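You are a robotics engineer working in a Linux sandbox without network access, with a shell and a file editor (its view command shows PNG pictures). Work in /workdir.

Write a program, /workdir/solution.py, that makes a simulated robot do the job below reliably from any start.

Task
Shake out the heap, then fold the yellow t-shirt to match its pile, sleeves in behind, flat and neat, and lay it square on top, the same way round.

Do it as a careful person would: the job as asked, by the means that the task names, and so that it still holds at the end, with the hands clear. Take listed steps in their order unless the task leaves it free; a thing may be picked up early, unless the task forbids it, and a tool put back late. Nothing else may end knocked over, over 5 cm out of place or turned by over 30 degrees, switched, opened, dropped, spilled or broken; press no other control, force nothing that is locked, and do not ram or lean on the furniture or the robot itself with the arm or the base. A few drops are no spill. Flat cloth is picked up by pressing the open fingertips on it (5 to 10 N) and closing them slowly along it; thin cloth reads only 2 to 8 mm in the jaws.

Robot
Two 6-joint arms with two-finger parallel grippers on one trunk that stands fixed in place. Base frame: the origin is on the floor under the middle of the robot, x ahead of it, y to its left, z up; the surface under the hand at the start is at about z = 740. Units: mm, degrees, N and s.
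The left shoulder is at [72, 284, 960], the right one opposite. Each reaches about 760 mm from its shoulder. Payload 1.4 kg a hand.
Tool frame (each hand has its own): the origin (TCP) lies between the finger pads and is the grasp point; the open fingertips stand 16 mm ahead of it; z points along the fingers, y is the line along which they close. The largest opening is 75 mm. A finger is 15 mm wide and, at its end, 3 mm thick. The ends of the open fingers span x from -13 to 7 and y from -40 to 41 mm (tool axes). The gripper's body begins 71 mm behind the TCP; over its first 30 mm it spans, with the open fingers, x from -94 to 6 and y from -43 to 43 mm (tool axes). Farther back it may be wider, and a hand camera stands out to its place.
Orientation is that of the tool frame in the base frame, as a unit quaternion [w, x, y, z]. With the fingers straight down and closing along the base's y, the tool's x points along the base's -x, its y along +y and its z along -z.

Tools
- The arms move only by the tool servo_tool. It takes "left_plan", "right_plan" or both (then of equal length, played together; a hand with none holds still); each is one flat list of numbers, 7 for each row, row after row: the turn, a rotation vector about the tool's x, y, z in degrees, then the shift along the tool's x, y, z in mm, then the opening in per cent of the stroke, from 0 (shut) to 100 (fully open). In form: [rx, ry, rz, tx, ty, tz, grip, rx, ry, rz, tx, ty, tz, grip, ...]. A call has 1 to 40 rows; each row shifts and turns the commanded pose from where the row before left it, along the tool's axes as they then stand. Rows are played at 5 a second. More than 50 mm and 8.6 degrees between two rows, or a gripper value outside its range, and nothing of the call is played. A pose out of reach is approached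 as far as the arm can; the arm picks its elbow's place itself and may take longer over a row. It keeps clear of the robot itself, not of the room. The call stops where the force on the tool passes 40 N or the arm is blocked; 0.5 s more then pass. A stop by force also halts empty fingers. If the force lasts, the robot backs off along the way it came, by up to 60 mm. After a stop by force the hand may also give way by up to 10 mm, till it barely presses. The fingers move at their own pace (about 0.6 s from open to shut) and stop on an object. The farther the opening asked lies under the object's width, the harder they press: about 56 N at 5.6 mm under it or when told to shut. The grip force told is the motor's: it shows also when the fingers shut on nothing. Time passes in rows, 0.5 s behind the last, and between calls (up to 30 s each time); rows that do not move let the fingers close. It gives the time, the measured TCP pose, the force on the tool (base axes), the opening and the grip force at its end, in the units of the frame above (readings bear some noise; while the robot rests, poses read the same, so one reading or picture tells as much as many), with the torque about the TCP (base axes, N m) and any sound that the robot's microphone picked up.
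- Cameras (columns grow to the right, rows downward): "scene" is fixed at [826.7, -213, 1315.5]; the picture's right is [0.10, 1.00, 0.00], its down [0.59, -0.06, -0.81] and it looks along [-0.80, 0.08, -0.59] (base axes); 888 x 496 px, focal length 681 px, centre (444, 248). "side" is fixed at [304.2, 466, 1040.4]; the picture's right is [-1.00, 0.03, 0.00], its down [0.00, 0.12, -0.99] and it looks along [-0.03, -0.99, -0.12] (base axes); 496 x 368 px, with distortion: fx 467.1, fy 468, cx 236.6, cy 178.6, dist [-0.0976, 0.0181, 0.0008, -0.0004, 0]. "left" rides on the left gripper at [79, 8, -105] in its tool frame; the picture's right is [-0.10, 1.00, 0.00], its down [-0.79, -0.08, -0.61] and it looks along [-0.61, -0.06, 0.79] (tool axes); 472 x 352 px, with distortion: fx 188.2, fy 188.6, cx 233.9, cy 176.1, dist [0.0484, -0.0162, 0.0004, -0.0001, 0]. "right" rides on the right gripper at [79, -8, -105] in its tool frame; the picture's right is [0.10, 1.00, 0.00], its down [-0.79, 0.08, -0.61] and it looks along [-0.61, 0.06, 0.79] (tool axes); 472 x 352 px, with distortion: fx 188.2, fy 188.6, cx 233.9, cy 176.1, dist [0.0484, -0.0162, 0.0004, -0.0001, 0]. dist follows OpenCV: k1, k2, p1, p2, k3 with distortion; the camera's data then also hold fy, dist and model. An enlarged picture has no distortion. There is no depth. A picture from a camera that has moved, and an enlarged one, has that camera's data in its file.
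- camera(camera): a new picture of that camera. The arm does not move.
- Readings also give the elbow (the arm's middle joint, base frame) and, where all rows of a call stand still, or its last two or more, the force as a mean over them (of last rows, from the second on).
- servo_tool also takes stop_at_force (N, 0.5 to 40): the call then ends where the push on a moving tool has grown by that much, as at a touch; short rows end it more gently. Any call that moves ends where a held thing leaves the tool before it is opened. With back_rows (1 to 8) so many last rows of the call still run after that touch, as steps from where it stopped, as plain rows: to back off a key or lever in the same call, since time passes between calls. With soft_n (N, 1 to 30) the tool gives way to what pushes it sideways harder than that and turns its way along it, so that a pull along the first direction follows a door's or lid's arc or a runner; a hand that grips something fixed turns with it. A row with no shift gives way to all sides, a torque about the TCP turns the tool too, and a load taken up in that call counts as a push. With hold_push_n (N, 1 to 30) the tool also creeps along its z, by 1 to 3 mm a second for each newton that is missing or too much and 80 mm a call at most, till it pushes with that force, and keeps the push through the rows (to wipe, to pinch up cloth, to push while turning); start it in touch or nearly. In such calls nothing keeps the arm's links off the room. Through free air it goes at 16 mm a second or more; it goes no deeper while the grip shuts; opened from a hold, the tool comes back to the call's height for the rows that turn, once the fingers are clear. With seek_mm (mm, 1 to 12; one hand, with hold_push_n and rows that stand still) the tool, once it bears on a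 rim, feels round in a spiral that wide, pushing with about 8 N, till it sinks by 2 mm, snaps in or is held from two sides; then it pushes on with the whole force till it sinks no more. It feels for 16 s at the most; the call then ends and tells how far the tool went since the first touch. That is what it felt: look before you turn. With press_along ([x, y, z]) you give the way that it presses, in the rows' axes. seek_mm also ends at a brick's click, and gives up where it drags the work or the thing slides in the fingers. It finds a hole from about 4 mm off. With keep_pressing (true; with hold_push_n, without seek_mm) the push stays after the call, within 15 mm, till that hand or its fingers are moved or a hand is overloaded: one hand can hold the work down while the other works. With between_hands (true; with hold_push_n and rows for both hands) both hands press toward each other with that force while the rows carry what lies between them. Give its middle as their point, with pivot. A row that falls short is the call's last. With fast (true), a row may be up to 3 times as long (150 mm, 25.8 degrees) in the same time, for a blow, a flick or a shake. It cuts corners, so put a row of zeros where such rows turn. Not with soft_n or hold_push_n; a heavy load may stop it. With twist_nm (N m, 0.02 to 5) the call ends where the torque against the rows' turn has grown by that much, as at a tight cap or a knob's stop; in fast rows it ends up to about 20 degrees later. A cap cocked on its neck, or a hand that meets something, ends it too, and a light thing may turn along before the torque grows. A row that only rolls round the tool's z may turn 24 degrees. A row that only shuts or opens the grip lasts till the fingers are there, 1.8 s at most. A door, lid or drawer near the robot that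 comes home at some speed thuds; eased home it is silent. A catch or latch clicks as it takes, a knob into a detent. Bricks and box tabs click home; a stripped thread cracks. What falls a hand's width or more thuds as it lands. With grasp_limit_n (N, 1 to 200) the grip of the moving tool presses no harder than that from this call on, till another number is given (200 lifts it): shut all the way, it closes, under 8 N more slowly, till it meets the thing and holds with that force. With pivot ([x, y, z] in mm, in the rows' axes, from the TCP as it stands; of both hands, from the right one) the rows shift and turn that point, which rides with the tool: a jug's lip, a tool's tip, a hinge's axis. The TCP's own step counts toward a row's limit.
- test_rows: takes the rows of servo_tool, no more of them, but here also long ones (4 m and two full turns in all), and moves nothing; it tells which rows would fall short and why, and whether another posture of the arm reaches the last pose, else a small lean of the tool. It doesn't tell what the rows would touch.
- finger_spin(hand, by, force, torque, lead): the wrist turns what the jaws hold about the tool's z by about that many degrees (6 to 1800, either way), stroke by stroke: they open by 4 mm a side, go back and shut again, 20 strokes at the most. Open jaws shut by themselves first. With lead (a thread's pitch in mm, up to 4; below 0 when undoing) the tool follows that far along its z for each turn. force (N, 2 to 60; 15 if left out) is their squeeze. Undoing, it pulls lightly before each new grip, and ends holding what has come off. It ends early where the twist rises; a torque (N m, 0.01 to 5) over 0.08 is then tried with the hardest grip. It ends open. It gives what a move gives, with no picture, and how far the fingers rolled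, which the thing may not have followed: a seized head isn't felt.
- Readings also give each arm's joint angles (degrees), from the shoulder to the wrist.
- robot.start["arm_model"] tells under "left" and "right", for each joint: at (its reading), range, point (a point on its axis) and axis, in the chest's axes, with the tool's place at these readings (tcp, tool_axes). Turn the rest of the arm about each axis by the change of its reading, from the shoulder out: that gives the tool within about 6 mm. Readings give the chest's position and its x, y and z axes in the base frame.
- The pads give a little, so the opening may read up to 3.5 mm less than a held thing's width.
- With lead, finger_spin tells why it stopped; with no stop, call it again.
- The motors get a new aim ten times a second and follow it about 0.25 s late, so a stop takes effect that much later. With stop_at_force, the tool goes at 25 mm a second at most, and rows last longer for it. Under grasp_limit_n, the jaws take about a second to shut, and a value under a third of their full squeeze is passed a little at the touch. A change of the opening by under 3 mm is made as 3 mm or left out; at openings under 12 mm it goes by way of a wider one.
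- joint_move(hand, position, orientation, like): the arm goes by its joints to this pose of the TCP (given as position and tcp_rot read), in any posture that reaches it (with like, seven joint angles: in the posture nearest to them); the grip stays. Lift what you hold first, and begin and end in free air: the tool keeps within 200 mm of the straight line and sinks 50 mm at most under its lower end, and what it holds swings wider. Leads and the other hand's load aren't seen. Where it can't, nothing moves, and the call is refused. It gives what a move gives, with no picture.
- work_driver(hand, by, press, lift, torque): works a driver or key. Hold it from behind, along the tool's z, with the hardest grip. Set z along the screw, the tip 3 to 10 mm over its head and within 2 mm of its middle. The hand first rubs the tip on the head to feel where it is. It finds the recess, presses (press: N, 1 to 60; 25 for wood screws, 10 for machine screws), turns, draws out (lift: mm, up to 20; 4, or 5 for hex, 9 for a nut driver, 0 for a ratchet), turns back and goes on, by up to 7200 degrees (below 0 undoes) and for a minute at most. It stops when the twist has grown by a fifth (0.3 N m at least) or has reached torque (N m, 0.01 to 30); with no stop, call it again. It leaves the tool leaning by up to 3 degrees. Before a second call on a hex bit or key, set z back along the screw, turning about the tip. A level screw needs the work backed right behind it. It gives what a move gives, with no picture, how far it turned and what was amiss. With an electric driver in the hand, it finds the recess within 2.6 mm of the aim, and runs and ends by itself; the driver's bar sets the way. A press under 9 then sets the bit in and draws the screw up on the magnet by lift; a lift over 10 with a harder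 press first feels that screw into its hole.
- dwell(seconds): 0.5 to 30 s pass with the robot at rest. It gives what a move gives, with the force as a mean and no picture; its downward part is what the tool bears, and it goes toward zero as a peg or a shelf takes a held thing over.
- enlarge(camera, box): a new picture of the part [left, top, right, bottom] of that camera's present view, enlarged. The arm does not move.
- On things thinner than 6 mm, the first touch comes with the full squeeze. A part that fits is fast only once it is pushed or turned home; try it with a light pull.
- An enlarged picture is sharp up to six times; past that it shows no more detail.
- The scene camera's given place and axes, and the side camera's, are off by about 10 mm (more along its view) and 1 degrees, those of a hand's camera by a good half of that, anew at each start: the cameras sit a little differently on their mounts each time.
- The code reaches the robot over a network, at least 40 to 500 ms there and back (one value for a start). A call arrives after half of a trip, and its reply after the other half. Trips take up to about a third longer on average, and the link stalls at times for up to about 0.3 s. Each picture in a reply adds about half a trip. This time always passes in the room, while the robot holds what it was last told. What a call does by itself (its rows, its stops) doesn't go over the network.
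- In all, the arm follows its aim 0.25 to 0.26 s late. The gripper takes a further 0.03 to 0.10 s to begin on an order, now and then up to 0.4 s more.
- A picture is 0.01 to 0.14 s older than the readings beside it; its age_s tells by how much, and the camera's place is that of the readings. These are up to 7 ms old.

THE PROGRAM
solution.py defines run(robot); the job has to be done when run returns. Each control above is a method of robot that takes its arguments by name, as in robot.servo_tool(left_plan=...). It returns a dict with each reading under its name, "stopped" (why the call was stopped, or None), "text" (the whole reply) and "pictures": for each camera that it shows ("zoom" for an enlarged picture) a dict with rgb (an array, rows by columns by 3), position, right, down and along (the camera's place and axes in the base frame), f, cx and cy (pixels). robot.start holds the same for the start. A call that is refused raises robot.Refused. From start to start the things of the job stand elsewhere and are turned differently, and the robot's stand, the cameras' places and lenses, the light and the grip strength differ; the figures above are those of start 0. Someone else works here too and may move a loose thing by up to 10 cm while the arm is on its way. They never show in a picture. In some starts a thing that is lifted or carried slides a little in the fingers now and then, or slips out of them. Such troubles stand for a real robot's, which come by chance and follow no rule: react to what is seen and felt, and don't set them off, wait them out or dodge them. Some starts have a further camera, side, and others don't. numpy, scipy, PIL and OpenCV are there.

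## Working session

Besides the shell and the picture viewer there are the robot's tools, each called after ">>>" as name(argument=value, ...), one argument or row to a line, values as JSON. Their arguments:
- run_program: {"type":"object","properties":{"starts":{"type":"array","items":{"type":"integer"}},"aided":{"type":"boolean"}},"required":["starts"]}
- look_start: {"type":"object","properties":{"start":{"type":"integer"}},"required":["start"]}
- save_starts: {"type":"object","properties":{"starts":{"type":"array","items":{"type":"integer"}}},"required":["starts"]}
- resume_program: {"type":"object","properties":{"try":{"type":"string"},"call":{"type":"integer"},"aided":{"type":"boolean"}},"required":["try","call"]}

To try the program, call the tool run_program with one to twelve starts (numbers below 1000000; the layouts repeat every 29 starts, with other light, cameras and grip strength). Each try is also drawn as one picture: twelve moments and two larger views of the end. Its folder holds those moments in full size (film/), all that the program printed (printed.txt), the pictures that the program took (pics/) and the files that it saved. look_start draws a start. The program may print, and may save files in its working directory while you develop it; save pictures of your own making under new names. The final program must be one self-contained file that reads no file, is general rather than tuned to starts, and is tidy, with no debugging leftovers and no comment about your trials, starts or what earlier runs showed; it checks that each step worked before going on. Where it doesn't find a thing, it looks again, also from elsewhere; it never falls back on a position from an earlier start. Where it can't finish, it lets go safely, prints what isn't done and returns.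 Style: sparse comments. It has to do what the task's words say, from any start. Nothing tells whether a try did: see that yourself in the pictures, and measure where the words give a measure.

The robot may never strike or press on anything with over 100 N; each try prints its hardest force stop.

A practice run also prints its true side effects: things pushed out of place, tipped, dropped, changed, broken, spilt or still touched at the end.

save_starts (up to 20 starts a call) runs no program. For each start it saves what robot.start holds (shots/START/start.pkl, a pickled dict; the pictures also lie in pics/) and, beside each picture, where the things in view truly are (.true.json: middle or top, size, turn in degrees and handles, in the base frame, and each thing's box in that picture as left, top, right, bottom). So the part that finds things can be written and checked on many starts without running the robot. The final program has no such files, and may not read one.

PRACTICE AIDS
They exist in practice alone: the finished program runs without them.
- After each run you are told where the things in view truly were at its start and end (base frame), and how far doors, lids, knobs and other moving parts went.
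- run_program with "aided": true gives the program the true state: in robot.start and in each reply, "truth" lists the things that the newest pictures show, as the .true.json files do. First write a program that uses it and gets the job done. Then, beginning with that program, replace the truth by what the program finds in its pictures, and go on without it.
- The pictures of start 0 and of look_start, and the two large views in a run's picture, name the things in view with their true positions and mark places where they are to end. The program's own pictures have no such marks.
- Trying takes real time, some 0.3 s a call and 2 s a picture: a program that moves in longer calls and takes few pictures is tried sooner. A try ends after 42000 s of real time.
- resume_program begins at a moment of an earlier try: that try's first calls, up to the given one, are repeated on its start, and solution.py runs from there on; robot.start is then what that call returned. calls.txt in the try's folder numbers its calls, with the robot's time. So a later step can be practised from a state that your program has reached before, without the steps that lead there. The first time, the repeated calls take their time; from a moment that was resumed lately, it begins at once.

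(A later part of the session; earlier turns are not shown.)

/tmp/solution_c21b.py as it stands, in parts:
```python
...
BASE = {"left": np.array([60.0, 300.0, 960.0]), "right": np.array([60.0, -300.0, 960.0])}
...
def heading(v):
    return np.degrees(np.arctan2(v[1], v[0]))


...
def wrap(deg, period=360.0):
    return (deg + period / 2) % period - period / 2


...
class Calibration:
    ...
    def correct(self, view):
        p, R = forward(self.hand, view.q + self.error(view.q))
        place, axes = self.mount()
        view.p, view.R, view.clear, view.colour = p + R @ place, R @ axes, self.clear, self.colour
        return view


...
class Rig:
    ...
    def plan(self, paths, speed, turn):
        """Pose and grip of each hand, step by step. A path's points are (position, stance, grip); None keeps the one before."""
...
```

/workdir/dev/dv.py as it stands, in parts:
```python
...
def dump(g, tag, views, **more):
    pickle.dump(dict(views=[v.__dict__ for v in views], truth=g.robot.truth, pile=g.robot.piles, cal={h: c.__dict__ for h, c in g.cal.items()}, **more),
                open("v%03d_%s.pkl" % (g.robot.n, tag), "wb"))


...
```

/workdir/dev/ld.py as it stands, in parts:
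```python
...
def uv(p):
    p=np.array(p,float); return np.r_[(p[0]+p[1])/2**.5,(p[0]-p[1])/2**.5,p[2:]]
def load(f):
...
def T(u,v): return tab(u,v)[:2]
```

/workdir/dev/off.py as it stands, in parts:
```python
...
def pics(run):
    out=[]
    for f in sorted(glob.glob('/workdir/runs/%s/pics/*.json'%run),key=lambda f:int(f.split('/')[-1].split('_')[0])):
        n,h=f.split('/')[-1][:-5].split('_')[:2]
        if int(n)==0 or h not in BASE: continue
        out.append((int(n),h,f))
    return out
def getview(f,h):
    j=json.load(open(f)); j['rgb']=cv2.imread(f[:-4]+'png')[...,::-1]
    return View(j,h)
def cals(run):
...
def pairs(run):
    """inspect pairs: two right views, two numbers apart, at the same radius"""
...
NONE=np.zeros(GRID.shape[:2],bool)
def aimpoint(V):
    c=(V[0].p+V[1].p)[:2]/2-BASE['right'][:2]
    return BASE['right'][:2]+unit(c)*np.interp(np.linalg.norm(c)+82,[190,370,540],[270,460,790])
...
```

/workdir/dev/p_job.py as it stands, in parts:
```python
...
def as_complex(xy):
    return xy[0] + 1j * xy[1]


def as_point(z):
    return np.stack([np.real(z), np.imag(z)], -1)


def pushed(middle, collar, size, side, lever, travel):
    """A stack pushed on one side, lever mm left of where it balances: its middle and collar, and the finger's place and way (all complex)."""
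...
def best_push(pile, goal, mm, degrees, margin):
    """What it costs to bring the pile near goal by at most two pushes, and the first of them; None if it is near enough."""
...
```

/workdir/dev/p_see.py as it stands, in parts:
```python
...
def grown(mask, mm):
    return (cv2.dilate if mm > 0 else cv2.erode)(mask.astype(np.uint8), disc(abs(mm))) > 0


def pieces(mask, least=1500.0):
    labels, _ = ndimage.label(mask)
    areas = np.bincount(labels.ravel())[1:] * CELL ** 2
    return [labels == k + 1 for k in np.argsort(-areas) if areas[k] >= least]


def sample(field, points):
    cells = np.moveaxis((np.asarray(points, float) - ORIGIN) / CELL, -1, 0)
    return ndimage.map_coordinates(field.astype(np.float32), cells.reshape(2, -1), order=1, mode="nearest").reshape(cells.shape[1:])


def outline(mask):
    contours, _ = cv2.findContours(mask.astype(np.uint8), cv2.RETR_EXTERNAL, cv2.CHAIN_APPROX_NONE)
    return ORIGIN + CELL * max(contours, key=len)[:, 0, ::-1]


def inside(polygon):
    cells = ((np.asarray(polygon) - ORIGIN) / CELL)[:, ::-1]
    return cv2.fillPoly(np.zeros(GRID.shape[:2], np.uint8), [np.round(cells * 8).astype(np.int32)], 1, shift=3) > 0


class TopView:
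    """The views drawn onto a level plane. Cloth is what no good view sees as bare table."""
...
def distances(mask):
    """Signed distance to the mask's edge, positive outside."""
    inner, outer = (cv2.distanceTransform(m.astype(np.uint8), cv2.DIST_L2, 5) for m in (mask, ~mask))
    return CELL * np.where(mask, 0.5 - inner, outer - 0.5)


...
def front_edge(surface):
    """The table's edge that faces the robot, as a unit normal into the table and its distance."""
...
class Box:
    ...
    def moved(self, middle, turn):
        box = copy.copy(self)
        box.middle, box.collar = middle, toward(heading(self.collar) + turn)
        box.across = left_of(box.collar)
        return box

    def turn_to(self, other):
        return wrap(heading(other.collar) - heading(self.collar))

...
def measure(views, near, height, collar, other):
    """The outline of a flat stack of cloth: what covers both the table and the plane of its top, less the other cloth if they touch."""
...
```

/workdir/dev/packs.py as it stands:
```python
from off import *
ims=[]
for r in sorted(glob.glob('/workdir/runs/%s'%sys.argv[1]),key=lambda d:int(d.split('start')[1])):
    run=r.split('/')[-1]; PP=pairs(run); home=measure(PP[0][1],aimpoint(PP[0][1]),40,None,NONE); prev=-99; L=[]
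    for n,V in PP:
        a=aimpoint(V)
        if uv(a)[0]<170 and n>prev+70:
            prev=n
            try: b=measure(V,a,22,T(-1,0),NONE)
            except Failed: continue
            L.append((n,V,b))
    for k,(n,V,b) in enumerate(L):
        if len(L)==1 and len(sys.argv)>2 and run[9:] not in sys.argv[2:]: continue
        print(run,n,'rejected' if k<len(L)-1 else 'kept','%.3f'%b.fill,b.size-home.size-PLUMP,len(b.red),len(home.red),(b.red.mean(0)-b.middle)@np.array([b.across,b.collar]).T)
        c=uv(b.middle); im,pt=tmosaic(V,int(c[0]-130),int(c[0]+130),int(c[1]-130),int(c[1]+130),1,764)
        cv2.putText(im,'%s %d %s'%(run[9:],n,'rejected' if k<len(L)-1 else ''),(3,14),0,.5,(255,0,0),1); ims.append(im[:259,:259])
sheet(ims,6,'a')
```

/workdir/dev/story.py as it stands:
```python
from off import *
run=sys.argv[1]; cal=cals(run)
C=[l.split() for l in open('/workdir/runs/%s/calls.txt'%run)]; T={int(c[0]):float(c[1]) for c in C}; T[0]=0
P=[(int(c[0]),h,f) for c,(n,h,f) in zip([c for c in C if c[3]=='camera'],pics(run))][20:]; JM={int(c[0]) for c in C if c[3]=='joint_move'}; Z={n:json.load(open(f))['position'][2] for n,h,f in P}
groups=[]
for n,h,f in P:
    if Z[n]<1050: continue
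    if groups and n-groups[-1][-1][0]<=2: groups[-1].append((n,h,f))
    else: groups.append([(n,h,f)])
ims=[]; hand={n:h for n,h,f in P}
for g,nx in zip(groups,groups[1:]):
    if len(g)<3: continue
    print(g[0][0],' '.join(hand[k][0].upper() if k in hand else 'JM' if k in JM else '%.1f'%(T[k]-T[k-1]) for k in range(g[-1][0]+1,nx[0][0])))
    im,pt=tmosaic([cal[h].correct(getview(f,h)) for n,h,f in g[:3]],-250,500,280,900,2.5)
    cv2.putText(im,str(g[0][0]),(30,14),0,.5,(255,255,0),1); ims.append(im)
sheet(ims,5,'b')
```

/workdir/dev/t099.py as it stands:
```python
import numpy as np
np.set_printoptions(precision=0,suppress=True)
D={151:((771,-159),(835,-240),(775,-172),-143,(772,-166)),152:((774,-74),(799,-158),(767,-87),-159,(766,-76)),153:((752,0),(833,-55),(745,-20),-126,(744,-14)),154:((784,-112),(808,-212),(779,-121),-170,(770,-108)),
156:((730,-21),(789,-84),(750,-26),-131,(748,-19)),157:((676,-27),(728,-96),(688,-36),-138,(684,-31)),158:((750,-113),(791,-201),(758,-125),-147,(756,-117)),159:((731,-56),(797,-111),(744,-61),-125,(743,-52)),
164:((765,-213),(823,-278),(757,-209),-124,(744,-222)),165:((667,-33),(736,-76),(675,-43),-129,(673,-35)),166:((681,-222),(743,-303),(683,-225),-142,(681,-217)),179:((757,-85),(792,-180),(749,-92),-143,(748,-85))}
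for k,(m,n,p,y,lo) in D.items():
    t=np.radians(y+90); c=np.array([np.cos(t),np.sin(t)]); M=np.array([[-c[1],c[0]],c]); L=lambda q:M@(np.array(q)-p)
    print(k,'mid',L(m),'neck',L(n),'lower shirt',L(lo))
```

```bash
cd /workdir/dev; cat > pushfit.py <<'E'
from off import *
from multiprocessing import Pool
def one(run):
    cal=cals(run); top=TopView([cal[h].correct(getview(f,h)) for n,h,f in pics(run)[:20]])
    surface = pieces(grown(grown(top.surely_table, -4), 4))[0]
    margin = -distances(inside(cv2.convexHull(outline(surface).astype(np.float32))[:, 0]))
    PP=pairs(run); last=[n for n,h,f in pics(run) if h=='left'][-1]
    k=next((i for i,(n,V) in enumerate(PP) if n>last),len(PP)-1)
    home=measure(PP[0][1],aimpoint(PP[0][1]),40,None,NONE); c=T(-1,0); B=[]
    for n,V in PP[k:]:
        b=measure(V,aimpoint(V),86,None,NONE); B.append(b)
    pack=measure(PP[k-1][1],aimpoint(PP[k-1][1]),22,T(-1,0),NONE)
    for b in B+[home,pack]: b.mask=None
    return run,home,B,margin,front_edge(surface),pack
if __name__=='__main__':
    R=[r.split('/')[-1] for g in sys.argv[1:] for r in sorted(glob.glob('/workdir/runs/'+g))]
    out=Pool(4).map(one,R); pickle.dump(out,open('/tmp/pushes.pkl','wb'))
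    th=lambda c:(45-heading(c))%360
    for run,home,B,margin,front,pack in out:
        for a,b in zip(B,B[1:]):
            cost,push=best_push(a,home,22,14,margin)
            if push is None: print(run,'none'); continue
            m,c,_,_=pushed(as_complex(a.middle),as_complex(a.collar),home.size,*push)
            print(run,push,'cost %.1f'%cost,'pred',uv(as_point(m)-a.middle).round(),'%.0f'%wrap(th(as_point(c))-th(a.collar)),'got',uv(b.middle-a.middle).round(),'%.0f'%wrap(th(b.collar)-th(a.collar)))
E
time python3 pushfit.py '116_*' '099_*'
```

```text
116_start167 [  1 -54 195] cost 3.0 pred [155.  71.] -102 got [176.  87.] -87
116_start167 none
116_start167 [  0 -45  75] cost 1.0 pred [29. 68.] -33 got [ 6. 13.] -8
116_start167 [  0 -36  60] cost 1.2 pred [25. 54.] -21 got [ 8. 15.] -10
116_start167 [  0 -27  45] cost 1.3 pred [21. 39.] -12 got [19. 28.] -14
116_start168 [  1 -54 150] cost 2.0 pred [122.  67.] -78 got [101.  53.] -71
116_start168 [ 1  0 90] cost 1.0 pred [90.  7.] 0 got [72. 21.] 10
116_start168 [  1 -54  30] cost 1.2 pred [30. -1.] -16 got [25. -2.] -9
116_start169 [  1 -54 135] cost 1.2 pred [104.  73.] -70 got [95. 54.] -73
116_start169 [ 1 27 30] cost 1.4 pred [29.  7.] 8 got [18.  3.] 10
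116_start170 [  1 -45 165] cost 2.1 pred [135.  74.] -72 got [122.  32.] -75
116_start170 [  0 -27 135] cost 1.0 pred [ 56. 121.] -35 got [58. 79.] -43
116_start170 [ 0 54 30] cost 1.7 pred [15. 26.] 16 got [ 8. 15.] 4
116_start171 [  1 -45 210] cost 1.5 pred [165.  92.] -91 got [162.  77.] -84
116_start171 none
116_start172 [  2 -54  45] cost 2.8 pred [ 38. -24.] -23 got [ 46. -15.] -25
116_start172 [  1 -54 105] cost 2.6 pred [96. 30.] -55 got [110.  25.] -61
116_start173 [ 2 -9 90] cost 1.9 pred [ 86. -26.] -8 got [ 71. -20.] -5
116_start173 [  1 -54 150] cost 1.5 pred [124.  61.] -78 got [121.  33.] -67
116_start174 [  1 -18 105] cost 2.2 pred [ 26. 101.] -18 got [23. 78.] -24
116_start174 [  1 -18 135] cost 1.8 pred [ 88. 101.] -23 got [97. 73.] -32
116_start174 [  1 -45  60] cost 2.1 pred [58. 12.] -26 got [62. -5.] -31
116_start174 [  0 -36  30] cost 1.9 pred [ 6. 29.] -10 got [ 4. 43.] -10
116_start175 [  1 -54 120] cost 1.9 pred [77. 84.] -63 got [72. 66.] -61
116_start175 [ 1  9 60] cost 1.6 pred [52. 31.] 5 got [39. 23.] 3
116_start175 [  1 -27  90] cost 0.9 pred [87. 21.] -23 got [76. 10.] -21
116_start176 [  1 -54  90] cost 1.6 pred [68. 55.] -47 got [89. 50.] -57
116_start176 [ 0 -9 45] cost 1.1 pred [-8. 44.] -4 got [-9. 50.] 3
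116_start193 [  1 -54 120] cost 2.3 pred [85. 76.] -63 got [65. 60.] -54
116_start193 [  0 -54  90] cost 1.1 pred [ 6. 87.] -47 got [22.  4.] -7
116_start193 [  0 -54  75] cost 1.6 pred [ 9. 73.] -39 got [ 9. 36.] -21
116_start193 [  0 -45  30] cost 2.5 pred [ 7. 29.] -13 got [ 7. 17.] -13
116_start208 [  2 -45  60] cost 1.8 pred [ 53. -26.] -26 got [ 61. -23.] -26
116_start208 [  1 -54 105] cost 1.3 pred [93. 38.] -55 got [91. 33.] -49
099_start151 [  1 -54 135] cost 1.8 pred [82. 96.] -70 got [ 91. 102.] -69
099_start151 [  1 -18  60] cost 0.9 pred [58. 16.] -10 got [70. 13.] -13
099_start152 [  1 -36 105] cost 2.0 pred [60. 84.] -37 got [55. 72.] -42
099_start152 [  1   0 150] cost 1.5 pred [121.  88.] 0 got [122.  68.] -11
099_start153 [  2 -36  75] cost 1.9 pred [ 66. -34.] -26 got [ 77. -24.] -18
099_start153 [  1 -54 150] cost 1.5 pred [133.  38.] -78 got [134.  33.] -68
099_start154 [ 2  0 90] cost 2.0 pred [90.  8.] 0 got [87. 19.] 6
099_start154 [  1 -54 135] cost 1.4 pred [ 69. 106.] -70 got [ 75. 106.] -62
099_start156 [  1 -36 180] cost 2.2 pred [124. 118.] -63 got [134. 114.] -64
099_start156 [ 1 -9 90] cost 0.9 pred [88. 17.] -8 got [99.  4.] -15
099_start157 [  2 -27  45] cost 1.8 pred [ 44. -11.] -12 got [47. -7.] -11
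099_start157 [  1 -54 135] cost 1.2 pred [108.  66.] -70 got [105.  61.] -67
099_start158 [  1   0 105] cost 1.9 pred [ 31. 100.] 0 got [ 37. 109.] -8
099_start158 [  1 -45 120] cost 1.1 pred [99. 61.] -52 got [98. 52.] -50
099_start159 [  1 -45  90] cost 1.8 pred [62. 62.] -39 got [67. 62.] -38
099_start159 [  1 -36 105] cost 1.0 pred [102.  17.] -37 got [93.  4.] -33
099_start159 none
099_start164 [  1 -54 165] cost 2.9 pred [117.  93.] -86 got [126.  64.] -65
099_start164 [  1 -54  30] cost 6.5 pred [30.  4.] -16 got [36.  8.] 165
099_start164 [ 3 54 60] cost 87.4 pred [49. 33.] 31 got [ 8. 30.] -18
099_start164 [ 3 54 75] cost 119.7 pred [69. 25.] 39 got [-47.  -6.] -2
099_start165 [  2 -54  30] cost 1.7 pred [ 26. -15.] -16 got [ 18. -17.] -4
099_start165 [  1 -54 150] cost 1.7 pred [125.  59.] -78 got [118.  38.] -80
099_start166 [  1 -54 135] cost 8.6 pred [ 78. 100.] -70 got [-76. -47.] -1
099_start166 [  1 -54 180] cost 1.4 pred [124. 102.] -94 got [123.  89.] -89
099_start179 [  2 -45  60] cost 3.2 pred [ 54. -25.] -26 got [ 63. -22.] -21
099_start179 [  2 -27  30] cost 3.4 pred [ 25. -17.] -8 got [ 19. -12.] -4
099_start179 [  1 -54  90] cost 3.0 pred [77. 41.] -47 got [74. 21.] 43
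real	0m29.819s
user	0m50.693s
sys	0m4.570s
```

```bash
cd /workdir/dev; python3 t099.py; cat > pushmc.py <<'E'
from ld import *
from multiprocessing import Pool
import time
D=pickle.load(open('/tmp/pushes.pkl','rb'))
PU=np.array(list(itertools.product(range(4), range(-54, 55, 9), range(30, 230, 15)))).T
def robust(slips):
  def bp(pile, goal, mm, degrees, margin):
    pushes=PU
    def miss(middle, collar):
        return (abs(middle - as_complex(goal.middle)) / mm) ** 2 + (np.angle(collar / as_complex(goal.collar), deg=True) / degrees) ** 2
    def outcomes(*place):
        cost = 0.7 + (pushes[2] / 250) ** 2
        for share in (0, 0.5, 1):
            middle, collar, finger, facing = pushed(*place, pile.size, *pushes[:2], share * pushes[2])
            out = finger - as_complex(BASE["right"])
            askew = abs(np.angle(facing / out, deg=True)) > np.interp(abs(out), [560, 700], [100, 45])
            cost = cost + 1e4 * (askew | (abs(out) > 718) | (share * sample(margin, as_point(middle)) < share * 58))
        return middle, collar, cost
    now = as_complex(pile.middle), as_complex(pile.collar)
    middle, collar, cost = outcomes(*now)
    allowed = np.nonzero(cost < 1e4)[0]
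    *later, more = outcomes(middle[allowed, None], collar[allowed, None])
    second=more + miss(*later)
    totals = cost[allowed] + np.minimum(miss(middle, collar)[allowed], second.min(1))
    o=np.argsort(totals)[:12]
    for k in o: print(pushes.T[allowed[k]],'%.2f'%totals[k],'%.2f'%miss(middle, collar)[allowed[k]],pushes.T[second[k].argmin()])
  return bp
for run,home,B,margin,front,pack in D:
    if run.endswith(('167','164','193')):
        t=time.time(); print(run,front); robust(0)(B[0],home,22,14,margin); print(time.time()-t)
for run,home,B,margin,front,pack in D:
    def tilt(b):
        return wrap(heading(np.linalg.svd(b.blue - b.blue.mean(0), full_matrices=False)[2][0])-heading(b.across),180)
    L=lambda b,q:(q.mean(0)-b.middle)@np.array([b.across,b.collar]).T
    print(run,'tilt home %.0f pack %.0f stack %.0f'%(tilt(home),tilt(pack),tilt(B[0])),L(pack,pack.red),L(pack,pack.blue),L(home,home.red),'%.2f'%(len(pack.blue)/len(home.blue)))
E
python3 pushmc.py
```

```text
151 mid [  5. -13.] neck [ 7. 90.] lower shirt [ 1. -7.]
152 mid [ 11. -10.] neck [ 4. 78.] lower shirt [  3. -11.]
153 mid [20. -6.] neck [23. 92.] lower shirt [ 4. -4.]
154 mid [ 6. -8.] neck [13. 95.] lower shirt [ -7. -14.]
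156 mid [ -9. -18.] neck [-18.  67.] lower shirt [ 4. -6.]
157 mid [ -3. -15.] neck [-10.  71.] lower shirt [ 0. -6.]
158 mid [ -0. -14.] neck [-14.  82.] lower shirt [ 3. -8.]
159 mid [ -3. -14.] neck [-11.  72.] lower shirt [ 7. -6.]
164 mid [1. 9.] neck [-20.  93.] lower shirt [-18.  -4.]
165 mid [  3. -13.] neck [13. 68.] lower shirt [ 5. -7.]
166 mid [ 0. -4.] neck [-1. 98.] lower shirt [ 3. -8.]
179 mid [11. -1.] neck [-19.  96.] lower shirt [ 3. -6.]
116_start167 [  0.7  -0.7 343. ]
[  1 -54 195] 3.03 1.72 [  0 -54  30]
[  1 -54 210] 3.06 1.66 [  0 -18  30]
[  1 -45  45] 3.36 87.90 [  1 -54 165]
[  1 -45  30] 3.37 101.02 [  1 -54 180]
[  1 -54 105] 3.41 34.30 [  1 -54 105]
[  1 -54  90] 3.42 44.73 [  1 -54 120]
[  1 -54 120] 3.42 25.20 [  1 -54  90]
[  1 -54  75] 3.44 56.38 [  1 -54 120]
[  1 -54 135] 3.44 17.49 [  1 -54  75]
[  1 -45  60] 3.44 75.51 [  1 -54 150]
[  1 -54  60] 3.47 69.15 [  1 -54 135]
[  1 -54 150] 3.48 11.25 [  1 -54  60]
0.07038640975952148
116_start193 [  0.7  -0.7 403.4]
[  1 -54 120] 2.33 15.28 [  0 -54  60]
[  1 -54 135] 3.90 13.19 [  0 -36  60]
[  1 -45 150] 4.67 11.89 [  0 -54  45]
[  1 -54 150] 6.48 13.17 [  0 -18  60]
[  1 -45 165] 7.47 11.81 [  0 -45  45]
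[ 1 54 30] 7.58 105.82 [  1 -54 165]
[ 1 45 30] 7.61 102.24 [  1 -54 165]
[ 1 27 45] 7.80 94.01 [  1 -54 165]
[ 1 36 30] 7.93 98.76 [  1 -54 165]
[ 1 18 45] 7.98 88.79 [  1 -54 150]
[ 1 36 45] 8.01 99.48 [  1 -54 165]
[ 1 45 45] 8.06 105.20 [  1 -54 180]
0.05143094062805176
099_start164 [  0.7  -0.7 405. ]
[  1 -54 165] 2.94 3.00 [  0 -54  30]
[  1 -54 180] 3.46 2.24 [  0 -36  30]
[  1 -27  30] 3.77 88.95 [  1 -54 165]
[  1 -36  45] 3.80 74.50 [  1 -54 150]
[  1 -54 150] 3.81 5.40 [  0 -54  30]
[  1 -36  30] 3.88 85.74 [  1 -54 165]
[  1 -45  75] 3.90 47.50 [  1 -54 120]
[  1 -45  30] 3.90 82.64 [  1 -54 150]
[  1 -54  90] 3.90 31.13 [  1 -54  90]
[  1 -54 105] 3.91 22.36 [  1 -54  75]
[  1 -54  75] 3.91 41.34 [  1 -54 105]
[  1 -45  60] 3.92 58.24 [  1 -54 135]
0.051821231842041016
116_start167 tilt home -2 pack -7 stack -4 [12.5 13.5] [15.9  1.4] [ 1.3 24.1] 1.58
116_start168 tilt home -4 pack -3 stack 2 [ 8.1 12.6] [1.9 2.4] [ 4.8 20.4] 0.90
116_start169 tilt home -5 pack -1 stack 2 [9.2 6. ] [10.7 -6. ] [ 4.3 18.2] 1.22
116_start170 tilt home -1 pack -4 stack -1 [11.7  2.2] [ 7.5 -9.7] [ 2.4 25.7] 1.13
116_start171 tilt home -2 pack -11 stack -3 [ 2.6 10. ] [ 6.6 -0.3] [ 4.  21.8] 1.84
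116_start172 tilt home -2 pack -11 stack -6 [ 2.7 11.9] [8.4 1.1] [ 3.  22.1] 1.36
116_start173 tilt home -4 pack -22 stack -18 [-2.  13.4] [-9.5 -0.6] [ 5.2 18. ] 1.32
116_start174 tilt home -3 pack -3 stack 4 [6.7 2.4] [ 13.1 -10.6] [ 5.1 21.4] 2.10
116_start175 tilt home -2 pack 1 stack -6 [10.1  9.6] [-23.9  -6.9] [ 5.5 20.3] 0.71
116_start176 tilt home -2 pack -9 stack -0 [6.1 6.6] [ 9.1 -3.8] [ 3.9 19.2] 1.24
116_start193 tilt home -2 pack -1 stack -2 [4.5 8.2] [ 7.2 -5.2] [ 2.1 23.4] 1.52
116_start208 tilt home -3 pack -10 stack -6 [ 8.5 11.9] [12.1 -0.7] [ 4.8 20.2] 1.66
099_start151 tilt home -4 pack -9 stack 0 [17.2 11.7] [10.6  0.7] [ 5.5 19.5] 1.18
099_start152 tilt home -3 pack -10 stack -7 [13.6  0.8] [ 13.3 -12.1] [ 6.  13.8] 1.39
099_start153 tilt home -2 pack -16 stack -6 [11.4 12.2] [13.9  1.8] [ 4.9 20.9] 1.26
099_start154 tilt home -5 pack -7 stack -2 [ 1.6 10.9] [11.1 -2.4] [ 5.7 13.2] 1.68
099_start156 tilt home -2 pack -4 stack 1 [  9.4 -10.6] [ 10.3 -20. ] [ 4.9 17.8] 0.95
099_start157 tilt home -1 pack 4 stack 3 [16.5  3.4] [21.9 -9.1] [ 4.1 18.8] 1.16
099_start158 tilt home -3 pack -3 stack -3 [1.8 2.1] [11.  -6.8] [ 5.3 19.2] 0.78
099_start159 tilt home -3 pack 0 stack -4 [8.4 0.8] [  5.9 -12.6] [ 4.8 21. ] 1.54
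099_start164 tilt home -4 pack 45 stack 9 [ -6.3 -12.8] [-32.2 -24.3] [ 2.3 23.7] 0.50
099_start165 tilt home -3 pack -5 stack -3 [14.  -7.2] [ 27.1 -20.3] [ 4.2 19.9] 1.12
099_start166 tilt home -3 pack -4 stack -5 [13.8 -0.9] [ 11.7 -13.7] [ 2.8 21.3] 1.24
099_start179 tilt home -3 pack 29 stack -0 [-8.4  5.7] [-41.1  -1.3] [ 4.2 20.8] 0.51
```

```bash
cd /workdir/dev; cat > pushmc.py <<'E'
from ld import *
from multiprocessing import Pool
import time
D=[d for d in pickle.load(open('/tmp/pushes.pkl','rb')) if d[0][-3:] in '167 164 193 172 170 166 179 153 171 176'.split()]
PU=np.array(list(itertools.product(range(4), range(-54, 55, 9), range(30, 230, 15)))).T
CO=np.array(list(itertools.product(range(4), (-54,-27,0,27,54), (30,60,90,120,150)))).T
def make(scale,three,gain=1.0):
  def bp(pile, goal, mm, degrees, margin):
    def miss(middle, collar):
        return (abs(middle - as_complex(goal.middle)) / mm) ** 2 + (np.angle(collar / as_complex(goal.collar), deg=True) / degrees) ** 2
    def outcomes(pushes,*place):
        cost = 0.7 + (pushes[2] / 250) ** 2+(pushes[2]*pushes[1]/scale)**4
        for share in (0, 0.5, 1):
            middle, collar, finger, facing = pushed(*place, pile.size, *pushes[:2], share * pushes[2])
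            out = finger - as_complex(BASE["right"])
            askew = abs(np.angle(facing / out, deg=True)) > np.interp(abs(out), [560, 700], [100, 45])
            cost = cost + 1e4 * (askew | (abs(out) > 718) | (share * sample(margin, as_point(middle)) < share * 58))
        return middle, collar, cost
    def rest(m,c,depth):
        best=miss(m,c)
        if not depth: return best
        m2,c2,cost=outcomes(CO if three and depth==2 else PU if not three else CO,m[:,None],c[:,None]); ok=cost<1e4
        cost[ok]+=rest(m2[ok],c2[ok],depth-1)
        return np.minimum(best,cost.min(1))
    now = as_complex(pile.middle), as_complex(pile.collar)
    middle, collar, cost = outcomes(PU,*now)
    allowed = np.nonzero(cost < 1e4)[0]
    totals = cost[allowed] + rest(middle[allowed],collar[allowed],2 if three else 1)
    return min([(miss(*now), None), *zip(totals, PU.T[allowed])], key=lambda plan: plan[0])
  return bp
def trial(a):
    cfg,i,seed=a; bp=make(*cfg); g=np.random.default_rng(seed+100*i); run,home,B,margin,front,pack=D[i]
    home=home.moved(home.middle+g.normal(0,5,2),g.normal(0,3)); p=B[0].moved(B[0].middle+g.normal(0,12,2),g.normal(0,6)); n=0
    for n in range(7):
        push=bp(p,home,22,14,margin)[1]
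        if push is None: break
        s,l,t=push; t=t+g.normal(-5,12); l=l*g.normal(1,.1)+g.normal(0,5)
        m,c,_,_=pushed(as_complex(p.middle),as_complex(p.collar),home.size,s,l,t)
        p=p.moved(as_point(m)+g.normal(0,4+t/20,2),wrap(heading(as_point(c))-heading(p.collar)))
    return n,max(np.linalg.norm(p.middle-home.middle)/50,abs(p.turn_to(home))/30)
if __name__=='__main__':
  print([d[0][-3:] for d in D])
  for cfg,N in (((1e9,0),24),((9000,0),24),((7500,0),24),((9000,1),8)):
    t=time.time(); R=np.array(Pool(2).map(trial,[(cfg,i,s) for i in range(len(D)) for s in range(N)])).reshape(len(D),N,2)
    print(cfg,'pushes %.2f'%R[...,0].mean(),'over .78',(100*(R[...,1]>.78).mean(1)).round(),'%.2f %.2f'%((R[...,1]>.78).mean(),R[...,1].mean()),'%.0fs'%(time.time()-t),flush=True)
E
timeout 240 python3 pushmc.py
```

```text
['167', '170', '171', '172', '176', '193', '153', '164', '166', '179']
(1000000000.0, 0) pushes 2.51 over .78 [38.  8. 21. 17.  4. 25. 17. 33. 96. 42.] 0.30 0.60 11s
(9000, 0) pushes 2.66 over .78 [38.  4.  4. 12.  4. 25.  8. 21. 96. 38.] 0.25 0.58 12s
(7500, 0) pushes 2.81 over .78 [29.  4.  4.  8.  4. 25.  4. 17. 96. 33.] 0.23 0.57 12s
(9000, 1) pushes 3.34 over .78 [25.  0.  0. 12.  0. 25. 12. 25. 75.  0.] 0.17 0.56 13s
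```

```bash
cd /workdir/dev; cat e63.py | head -60; ls ../runs | cut -c1-3 | uniq -c | tail -45 | tr '\n' ';'; for d in ../runs/09*_start* ../runs/08*_start*; do if [ -s $d/printed.txt ]; then l=$(grep -n "held at \[" $d/printed.txt | tail -1 | cut -d: -f1); if [ -n "$l" ]; then echo $d; sed -n "$l,$((l+2))p" $d/printed.txt | cut -c1-330; fi; fi; done | tail -90; ls t0*.py
```

```text
def run(robot):
    g, _ = begin(robot)
    g.work()
    say("END", g.robot.t, "home", uv(g.home.middle), "pile", uv(g.pile.middle), g.home.turn_to(g.pile), g.home.size, g.pile.size)
      1 072;      1 073;      1 074;      1 075;     12 076;     12 077;      1 078;      1 079;     12 080;      1 081;      1 082;      1 083;      1 084;      1 085;     12 086;      1 087;      1 088;     12 089;     12 090;      1 091;      1 092;      1 093;     12 094;      1 095;      1 096;      1 097;      1 098;     12 099;      1 100;      1 101;      1 102;      1 103;      1 104;      1 105;      1 106;      1 107;      1 108;      1 109;      1 110;      1 111;      1 112;      1 113;      1 114;      1 115;     12 116;t089.py
t090.py
t094.py
t099.py
```

```bash
cd /workdir/dev; wc -c ../runs/0{76,77,80,86,89,90,94}_*/printed.txt | awk '{print $1,$2}' | sed 's/..\/runs\///; s/\/printed.txt//' | tr '\n' ';'; grep -l "laid" ../runs/*/printed.txt | tail -30 | cut -d/ -f3 | tr '\n' ' '; f=$(grep -l "laid" ../runs/08[06]*/printed.txt | tail -1); grep -n -E "held at|laid|aim" $f | tail -8 | cut -c1-400; cat t089.py | head -8
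```

```text
0 076_start30;0 076_start33;0 076_start34;0 076_start36;0 076_start40;0 076_start41;0 076_start43;0 076_start46;0 076_start47;0 076_start49;0 076_start55;0 076_start57;0 077_start51;0 077_start52;0 077_start53;59 077_start54;0 077_start56;0 077_start58;0 077_start59;0 077_start74;0 077_start75;0 077_start77;0 077_start78;0 077_start79;44 080_start60;0 080_start61;0 080_start62;0 080_start63;0 080_start64;0 080_start66;0 080_start68;0 080_start70;0 080_start72;0 080_start80;0 080_start83;0 080_start85;0 086_start100;0 086_start101;0 086_start102;0 086_start103;0 086_start104;0 086_start105;44 086_start106;0 086_start107;44 086_start108;0 086_start109;0 086_start110;0 086_start111;0 089_start112;0 089_start113;0 089_start114;0 089_start115;0 089_start116;0 089_start117;0 089_start118;0 089_start119;0 089_start121;0 089_start126;0 089_start135;0 089_start137;0 090_start120;0 090_start122;0 090_start123;0 090_start124;0 090_start125;0 090_start127;0 090_start128;0 090_start129;0 090_start132;0 090_start136;0 090_start138;0 090_start140;0 094_start141;0 094_start142;0 094_start143;44 094_start144;0 094_start145;0 094_start146;0 094_start147;0 094_start148;0 094_start149;0 094_start150;0 094_start155;0 094_start161;235 total;006_start0 import numpy as np
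np.set_printoptions(precision=0,suppress=True)
D={112:((735,-100),(824,-134),(751,-111),-101,(812,-82),(784,-129)),113:((779,-97),(845,-156),(777,-112),-125,(865,-106),(830,-134)),114:((714,-83),(786,-141),(721,-86),-121,(797,-90),(773,-143)),
115:((725,5),(779,-75),(720,-1),-134,(801,0),(757,-56)),116:((764,-104),(830,-166),(781,-110),-131,(821,-140),(807,-173)),117:((769,-82),(822,-170),(773,-96),-143,(827,-110),(782,-128)),
118:((718,-172),(777,-234),(718,-174),-147,(783,-243),(736,-241)),119:((732,-10),(790,-78),(739,-18),-137,(847,-31),(769,-57)),121:((745,-88),(811,-170),(747,-104),-135,(832,-68),(784,-110)),
126:((681,-137),(754,-202),(681,-143),-129,(739,-157),(716,-186)),135:((767,-197),(836,-251),(773,-195),-121,(841,-209),(810,-247)),137:((709,-223),(777,-291),(711,-226),-130,(771,-246),(740,-293))}
for k,(m,n,p,y,a,b) in D.items():
    t=np.radians(y+90); c=np.array([np.cos(t),np.sin(t)]); M=np.array([[-c[1],c[0]],c]); L=lambda q:M@(np.array(q)-p)
```

```bash
cd /workdir/dev; ls ../runs/072*/ | head -20; for f in $(grep -l "held at \[" ../runs/*/*.txt 2>/dev/null| tail -26); do l=$(grep -n "held at \[" $f | tail -1 | cut -d: -f1); echo $f; sed -n "$l,$((l+2))p" $f | cut -c1-260; done; grep -n "def lag" -A6 p_rig.py
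```

```text
calls.txt
film
film.png
log.txt
pics
printed.txt
solution.py
v229_find.pkl
../runs/077_start74/log.txt
    held at [-77. -70.] [ 65. -66.]
laid     #306 t=478.0 l uv [372. 439. 807.] err [-3.  3. 11.] F [-0. -1. -0.] open 8.1 st [42.  0. -7.]
laid     #306 t=478.0 r uv [383. 589. 805.] err [-3.  2.  9.] F [-1. -2. -0.] open 3.5 st [35. 10. 61.]
../runs/077_start75/log.txt
    held at [-82. -68.] [ 70. -70.]
laid     #257 t=386.9 l uv [379. 387. 808.] err [-4.  3. 10.] F [-1. -0.  1.] open 3.7 st [42. -0.  2.]
laid     #257 t=386.9 r uv [391. 541. 805.] err [-2.  3.  6.] F [-1.  0. -0.] open 7.0 st [30. 10. 70.]
../runs/077_start77/log.txt
    held at [-72. -69.] [ 74. -68.]
laid     #302 t=395.3 l uv [358. 437. 810.] err [-7.  5. 11.] F [-0.  1.  1.] open 4.0 st [ 42.  -0. -14.]
laid     #302 t=395.3 r uv [398. 586. 803.] err [-4.  3.  4.] F [-2. -1.  1.] open 4.0 st [38.  9. 55.]
../runs/077_start78/log.txt
    held at [-72. -68.] [ 66. -65.]
laid     #259 t=333.0 l uv [341. 370. 804.] err [-3.  5.  6.] F [-0.  1. -1.] open 8.0 st [ 42.  -0. -23.]
laid     #259 t=333.0 r uv [396. 500. 800.] err [-4.  1.  3.] F [-4. -1.  0.] open 4.9 st [29.  8. 53.]
../runs/077_start79/log.txt
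    held at [-69. -68.] [ 55. -65.]
laid     #318 t=444.4 l uv [371. 522. 809.] err [-3.  4. 11.] F [-1. -3.  1.] open 7.1 st [49.  0. 11.]
laid     #318 t=444.4 r uv [358. 652. 808.] err [-2.  4. 10.] F [0. 1. 0.] open 4.4 st [38. 14. 66.]
../runs/080_start60/log.txt
    held at [-60. -67.] [ 58. -67.]
laid     #379 t=504.8 l uv [345. 574. 807.] err [-10.   3.   9.] F [ 1.  3. -1.] open 4.6 st [66. -0. 12.]
laid     #379 t=504.8 r uv [318. 687. 802.] err [ 2. -3.  5.] F [1. 0. 2.] open 4.1 st [34.  7. 74.]
../runs/080_start61/log.txt
    held at [-66. -67.] [ 63. -69.]
laid     #264 t=395.2 l uv [367. 402. 805.] err [-7.  7.  8.] F [-1.  0.  0.] open 5.4 st [46.  0. -8.]
laid     #264 t=395.2 r uv [393. 521. 806.] err [-3.  0.  9.] F [-3. -1.  1.] open 4.3 st [30. 13. 65.]
../runs/080_start62/log.txt
    held at [-86. -72.] [ 69. -67.]
laid     #250 t=446.0 l uv [345. 405. 806.] err [-4.  5.  8.] F [0. 0. 0.] open 4.7 st [ 38.   0. -17.]
laid     #250 t=446.0 r uv [388. 555. 799.] err [-1.  1.  0.] F [-1. -1.  1.] open 4.7 st [32.  6. 55.]
../runs/080_start63/log.txt
    held at [-76. -58.] [ 81. -73.]
laid     #285 t=364.6 l uv [357. 491. 808.] err [-4.  3.  8.] F [ 1. -3. -1.] open 2.0 st [42. -0. -7.]
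laid     #285 t=364.6 r uv [382. 655. 806.] err [-4. -1.  5.] F [-2. -2. -0.] open 2.6 st [43.  0. 60.]
../runs/080_start64/log.txt
    held at [-78. -74.] [ 69. -65.]
laid     #345 t=443.4 l uv [369. 461. 809.] err [-7.  0.  7.] F [-0. -3.  0.] open 7.0 st [42. -0. 13.]
laid     #345 t=443.4 r uv [345. 601. 806.] err [-5. -2.  4.] F [-2. -2.  0.] open 7.0 st [28. 11. 78.]
../runs/080_start66/log.txt
    held at [-71. -69.] [ 63. -71.]
laid     #294 t=528.3 l uv [337. 501. 807.] err [-5.  3.  8.] F [-0. -1.  0.] open 6.9 st [46. -0.  4.]
laid     #294 t=528.3 r uv [326. 640. 801.] err [-7.  4.  3.] F [-2. -2.  1.] open 5.1 st [32. 13. 68.]
../runs/080_start68/log.txt
    held at [-74. -68.] [ 71. -58.]
laid     #1055 t=1397.5 l uv [357. 484. 808.] err [-5.  3.  8.] F [-1. -2. -0.] open 7.9 st [41. -0.  0.]
laid     #1055 t=1397.5 r uv [342. 636. 803.] err [-3.  3.  3.] F [-2. -3.  1.] open 3.4 st [32.  7. 65.]
../runs/080_start70/log.txt
    held at [-79. -70.] [ 72. -66.]
laid     #551 t=701.5 l uv [347. 392. 802.] err [-3.  4.  5.] F [-0. -1.  0.] open 7.3 st [42.  0. -8.]
laid     #551 t=701.5 r uv [374. 535. 799.] err [-3.  2.  2.] F [2. 2. 4.] open 4.7 st [27. 10. 63.]
../runs/080_start72/log.txt
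    held at [-76. -69.] [ 65. -68.]
laid     #300 t=492.0 l uv [381. 382. 806.] err [-2.  4.  7.] F [0. 0. 1.] open 2.8 st [46. -0. -8.]
laid     #300 t=492.0 r uv [404. 505. 810.] err [-3.  1. 11.] F [ 1. -0.  1.] open 2.4 st [31. 13. 64.]
../runs/080_start80/log.txt
    held at [-75. -70.] [ 69. -69.]
laid     #280 t=393.0 l uv [348. 356. 808.] err [-2.  4.  5.] F [ 0. -0.  0.] open 4.8 st [ 50.  -0. -27.]
laid     #280 t=393.0 r uv [406. 465. 809.] err [-4.  0.  6.] F [-5. -2.  1.] open 6.7 st [30. 13. 52.]
../runs/080_start83/log.txt
    held at [-69. -74.] [ 69. -66.]
laid     #313 t=504.5 l uv [375. 420. 811.] err [-6.  9. 12.] F [-0.  1.  1.] open 5.2 st [ 42.   0. -12.]
laid     #313 t=504.5 r uv [402. 555. 805.] err [-4.  0.  6.] F [-2. -1.  1.] open 2.9 st [36.  9. 58.]
../runs/080_start85/log.txt
    held at [-79. -70.] [ 71. -64.]
laid     #286 t=476.4 l uv [373. 461. 806.] err [-5.  0.  6.] F [-0. -2.  0.] open 8.0 st [42. -0. 11.]
laid     #286 t=476.4 r uv [345. 613. 804.] err [-5.  4.  4.] F [-2. -2.  1.] open 4.5 st [30. 11. 75.]
../runs/081_start60/log.txt
    held at [-61. -69.] [ 59. -68.]
REPORT stage 3 381 [(275, 616, 770, 193), (284, 619, 750, 194)] 864.0 [150. 570. 792.]
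REPORT stage 4 384 [(275, 616, 770, 193), (284, 619, 750, 194)] 877.0 [185. 585. 805.]
../runs/082_start60/log.txt
    held at [-58. -69.] [ 58. -68.]
REPORT stage 6 381 [(312, 627, 770, 191), (284, 619, 750, 194)] 865.0 [255. 607. 808.]
REPORT stage 8 384 [(313, 628, 770, 191), (285, 620, 750, 194)] 823.0 [279. 617. 795.]
../runs/083_start60/log.txt
    held at [-63. -69.] [ 59. -68.]
REPORT stage 6 381 [(275, 616, 770, 193), (284, 619, 750, 194)] 867.0 [262. 611. 811.]
REPORT stage 8 384 [(275, 616, 770, 193), (284, 619, 750, 194)] 823.0 [282. 619. 796.]
../runs/084_start60/log.txt
    held at [-61. -69.] [ 59. -69.]
REPORT stage 6 381 [(275, 616, 770, 193), (284, 619, 750, 194)] 870.0 [260. 607. 813.]
REPORT stage 8 384 [(276, 617, 770, 193), (285, 620, 750, 194)] 823.0 [280. 617. 796.]
../runs/085_start60/log.txt
    held at [-62. -69.] [ 59. -68.]
REPORT stage 6 381 [(275, 616, 770, 193), (284, 619, 750, 194)] 865.0 [262. 611. 811.]
REPORT stage 8 384 [(275, 616, 770, 193), (284, 619, 750, 194)] 825.0 [281. 619. 796.]
../runs/087_start79/log.txt
    held at [ ]
== find #329 t=455 real 1124 top 820.0 open 0.27 (293, 581, 183) (300, 585, 185)
    box [289. 582.] theta 184 [169. 178.] fill 0.95
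../runs/088_start79/log.txt
    held at [ ]
== find #329 t=455 real 3 top 820.0 open 0.27 (293, 581, 183) (300, 585, 185)
    box [289. 581.] theta 183 [169. 178.] fill 0.95
../runs/092_start79/log.txt
    held at [ ]
== find #329 t=455 real 1650 top 820.0 open 0.27 (293, 581, 183) (300, 585, 185)
    box [289. 581.] theta 184 [169. 179.] fill 0.95
../runs/093_start79/log.txt
    held at [ ]
== find #329 t=455 real 2 top 820.0 open 0.27 (293, 581, 183) (300, 585, 185)
    box [289. 582.] theta 184 [169. 178.] fill 0.95
95:    def lag(self, hand):
96-        return self.position(hand) - self.target(hand)[0]
97-
98-    def force(self, hand):
99-        return np.array(self.last[hand + "_ft_force"], float)
100-
101-    def opening(self, hand):
```

```bash
cd /workdir/dev; python3 packs.py '116_start17[35]' >/dev/null 2>&1; python3 story.py 116_start175 | cut -c1-200
```

```text
45 3.8 L R 2.0 1.7 1.3 2.9 1.1 1.2 1.2 1.1 1.1 1.9 0.4 2.4 4.1 1.8 2.3 1.3 2.4
74 4.4 L R 2.2 2.0 1.1 2.7 1.2 1.2 1.2 1.9 0.4 2.9 4.5 1.8 2.5 1.2 2.2
97 2.7 1.9 2.1 1.0 1.5 1.2 2.0
109 3.0 R 2.1 1.2 1.4 1.7 1.1 2.1 1.9 1.2 2.1
125 2.8 R 2.1 1.7 1.0 3.1 2.1 1.3 2.2
139 2.8 1.8 2.1 1.1 1.5 1.1 2.3
151 2.7 R 2.1 1.7 1.0 2.1 1.8 1.3 2.5
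165 2.7 R 2.1 1.6 1.2 3.3 1.9 1.3 1.8
179 4.4 L R 2.1 1.7 1.0 4.8 1.9 2.5 1.1 2.7
195 4.3 L R 2.0 1.7 1.7 2.8 1.3 2.1 0.3 2.6 4.3 1.9 2.5 1.3 2.5
226 4.5 L R 2.0 1.6 1.1 2.8 1.1 1.1 1.1 1.1 1.1 1.0 1.4 1.2 1.1 1.0 2.0 0.3 2.3 4.1 1.9 2.2 1.3 2.9
256 4.8 L R 2.2 1.7 1.1 3.1 1.0 1.1 1.2 1.2 1.2 1.9 0.4 2.2 4.2 1.9 2.6 1.3 2.9
281 4.9 L R 2.4 1.7 1.3 2.9 1.1 2.0 0.4 2.6 4.3 2.0 2.5 1.3 2.9
302 4.0 L R 2.1 1.7 1.0 2.7 1.1 1.2 1.1 1.0 1.1 2.1 0.3 2.4 4.1 1.9 2.3 1.3 2.5
327 4.7 L R 2.1 1.7 1.1 1.7 R 2.1 1.7 1.2 2.9 1.1 1.1 1.2 2.1 0.4 2.6 4.3 1.9 2.5 1.2 2.7
355 4.0 L R 2.3 1.7 1.1 2.7 1.0 1.1 1.1 1.0 1.2 1.2 1.9 0.4 2.3 4.1 2.1 2.3 1.2 2.3
381 4.0 L R 2.1 1.7 1.1 2.9 1.3 1.0 1.0 2.1 0.5 2.9 4.4 1.8 2.5 1.3 2.1
404 2.8 1.9 2.3 1.1 1.4 1.3 2.0
416 2.9 R 2.1 1.2 1.3 1.6 1.1 2.0 1.9 1.3 2.1
432 2.8 R 2.1 1.7 1.1 3.1 1.9 1.2 2.3
446 2.9 1.9 2.1 1.0 1.5 1.0 2.4
458 2.7 R 2.1 1.7 1.0 2.1 1.9 1.2 2.5
472 2.7 R 2.0 1.7 1.1 3.2 1.9 1.3 2.1
486 4.4 L R 2.0 1.7 1.1 1.6 R 2.1 1.6 1.1 1.1 JM 1.3 1.5 2.1 2.8 1.3 1.5
510 4.5 L R 2.1 1.6 1.1 1.7 R 2.2 1.7 1.1 4.6 1.9 2.4 1.1 2.7
531 3.7 L R 2.1 1.6 1.1 3.4 1.2 2.2 0.4 2.7 4.3 1.9 2.5 1.3 2.3
562 4.4 L R 2.4 1.7 1.6 1.8 L 2.2 1.7 1.0 2.2 L 2.2 1.7 1.1 3.3 1.1 1.2 2.0 0.4 2.6 4.3 1.9 2.5 1.3 2.9
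594 4.3 L R 2.5 1.7 1.1 3.2 1.2 1.1 1.6 1.2 1.0 1.1 2.0 0.4 2.8 4.1 2.0 2.4 1.3 2.2
620 4.5 L R 2.1 1.3 1.2 1.3 1.3 JM JM 1.6 1.6 2.2 1.9 1.3 1.5
641 4.5 L R 2.1 1.4 1.6 1.1 3.5 1.1 1.1 1.9 0.5 2.6 7.6 2.1 2.4 1.3 2.9
664 4.3 L R 2.3 1.7 1.1 2.9 1.2 1.1 1.3 1.2 1.9 0.3 2.5 4.4 1.9 2.4 1.3 2.3
688 4.9 L R 2.1 1.6 1.1 2.8 1.0 1.2 1.2 2.1 0.3 2.7 4.3 1.9 2.5 1.3 2.9
711 2.9 1.8 2.2 1.0 1.5 1.1 2.1
723 2.9 R 2.1 1.2 1.3 1.7 1.1 2.0 2.0 1.2 2.1
739 2.8 R 2.0 1.7 1.1 3.2 1.8 1.3 2.3
753 2.8 1.9 2.1 1.1 1.4 1.1 2.3
765 2.9 R 2.1 1.7 1.0 2.1 1.9 1.4 2.5
779 2.8 R 2.1 1.7 1.0 3.4 2.0 1.2 2.1
793 4.6 L R 2.2 1.6 1.2 1.1 JM 1.4 1.5 2.1 3.1 1.2 1.5
812 4.6 L R 2.0 1.7 1.1 5.1 1.9 2.5 1.1 2.7
828 3.8 L R 2.4 1.6 1.1 3.2 1.6 1.2 1.9 0.4 2.7 4.3 1.8 2.6 1.4 2.3
860 4.7 L R 2.1 1.7 1.0 1.7 L 2.0 1.7 1.0 3.0 1.1 2.0 0.4 2.4 4.4 1.9 2.5 1.3 2.8
886 4.4 L R 2.5 1.6 1.1 3.1 1.1 1.1 1.2 1.0 1.1 1.9 0.3 2.5 4.2 1.8 2.3 1.3 2.5
911 5.1 L R 2.3 1.7 1.1 3.2 1.2 1.0 1.3 1.1 1.1 1.1 1.2 2.0 0.4 2.3 4.1 1.9 2.4 1.3 2.9
938 4.2 L R 2.1 1.6 1.3 2.8 1.0 1.1 2.1 0.3 2.7 4.5 1.9 2.5 1.2 2.1
960 3.1 R 2.0 1.3 1.3 1.7 1.0 2.1 1.9 1.2 2.1
976 3.0 R 2.1 1.6 1.3 2.3 1.9 1.2 2.3
990 2.8 1.8 2.2 1.0 1.5 1.1 2.3
1002 2.9 R 2.1 1.7 1.1 2.1 2.0 1.3 2.5
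1016 2.7 R 2.0 1.7 1.0 3.1 1.8 1.3 2.1
1030 4.7 L R 2.1 1.6 1.3 1.7 R 2.0 1.8 1.0 5.1 1.9 2.5 1.1 2.7
1051 3.1 1.6 3.6 1.1 2.3 1.9
1103 3.3 1.6 3.5 1.1 2.0 2.1
1116 4.0 L R 2.1 1.9 1.5 7.0 1.9 2.0 2.5
```

View /workdir/v/a.jpg

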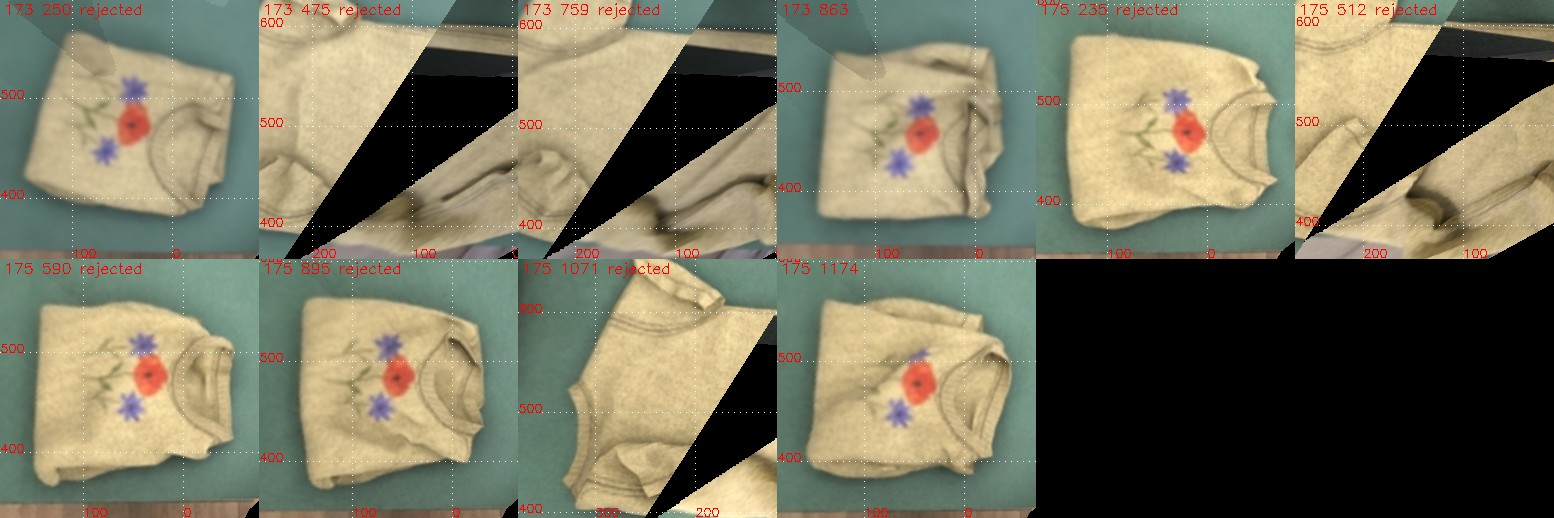

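View /workdir/v/b.jpg

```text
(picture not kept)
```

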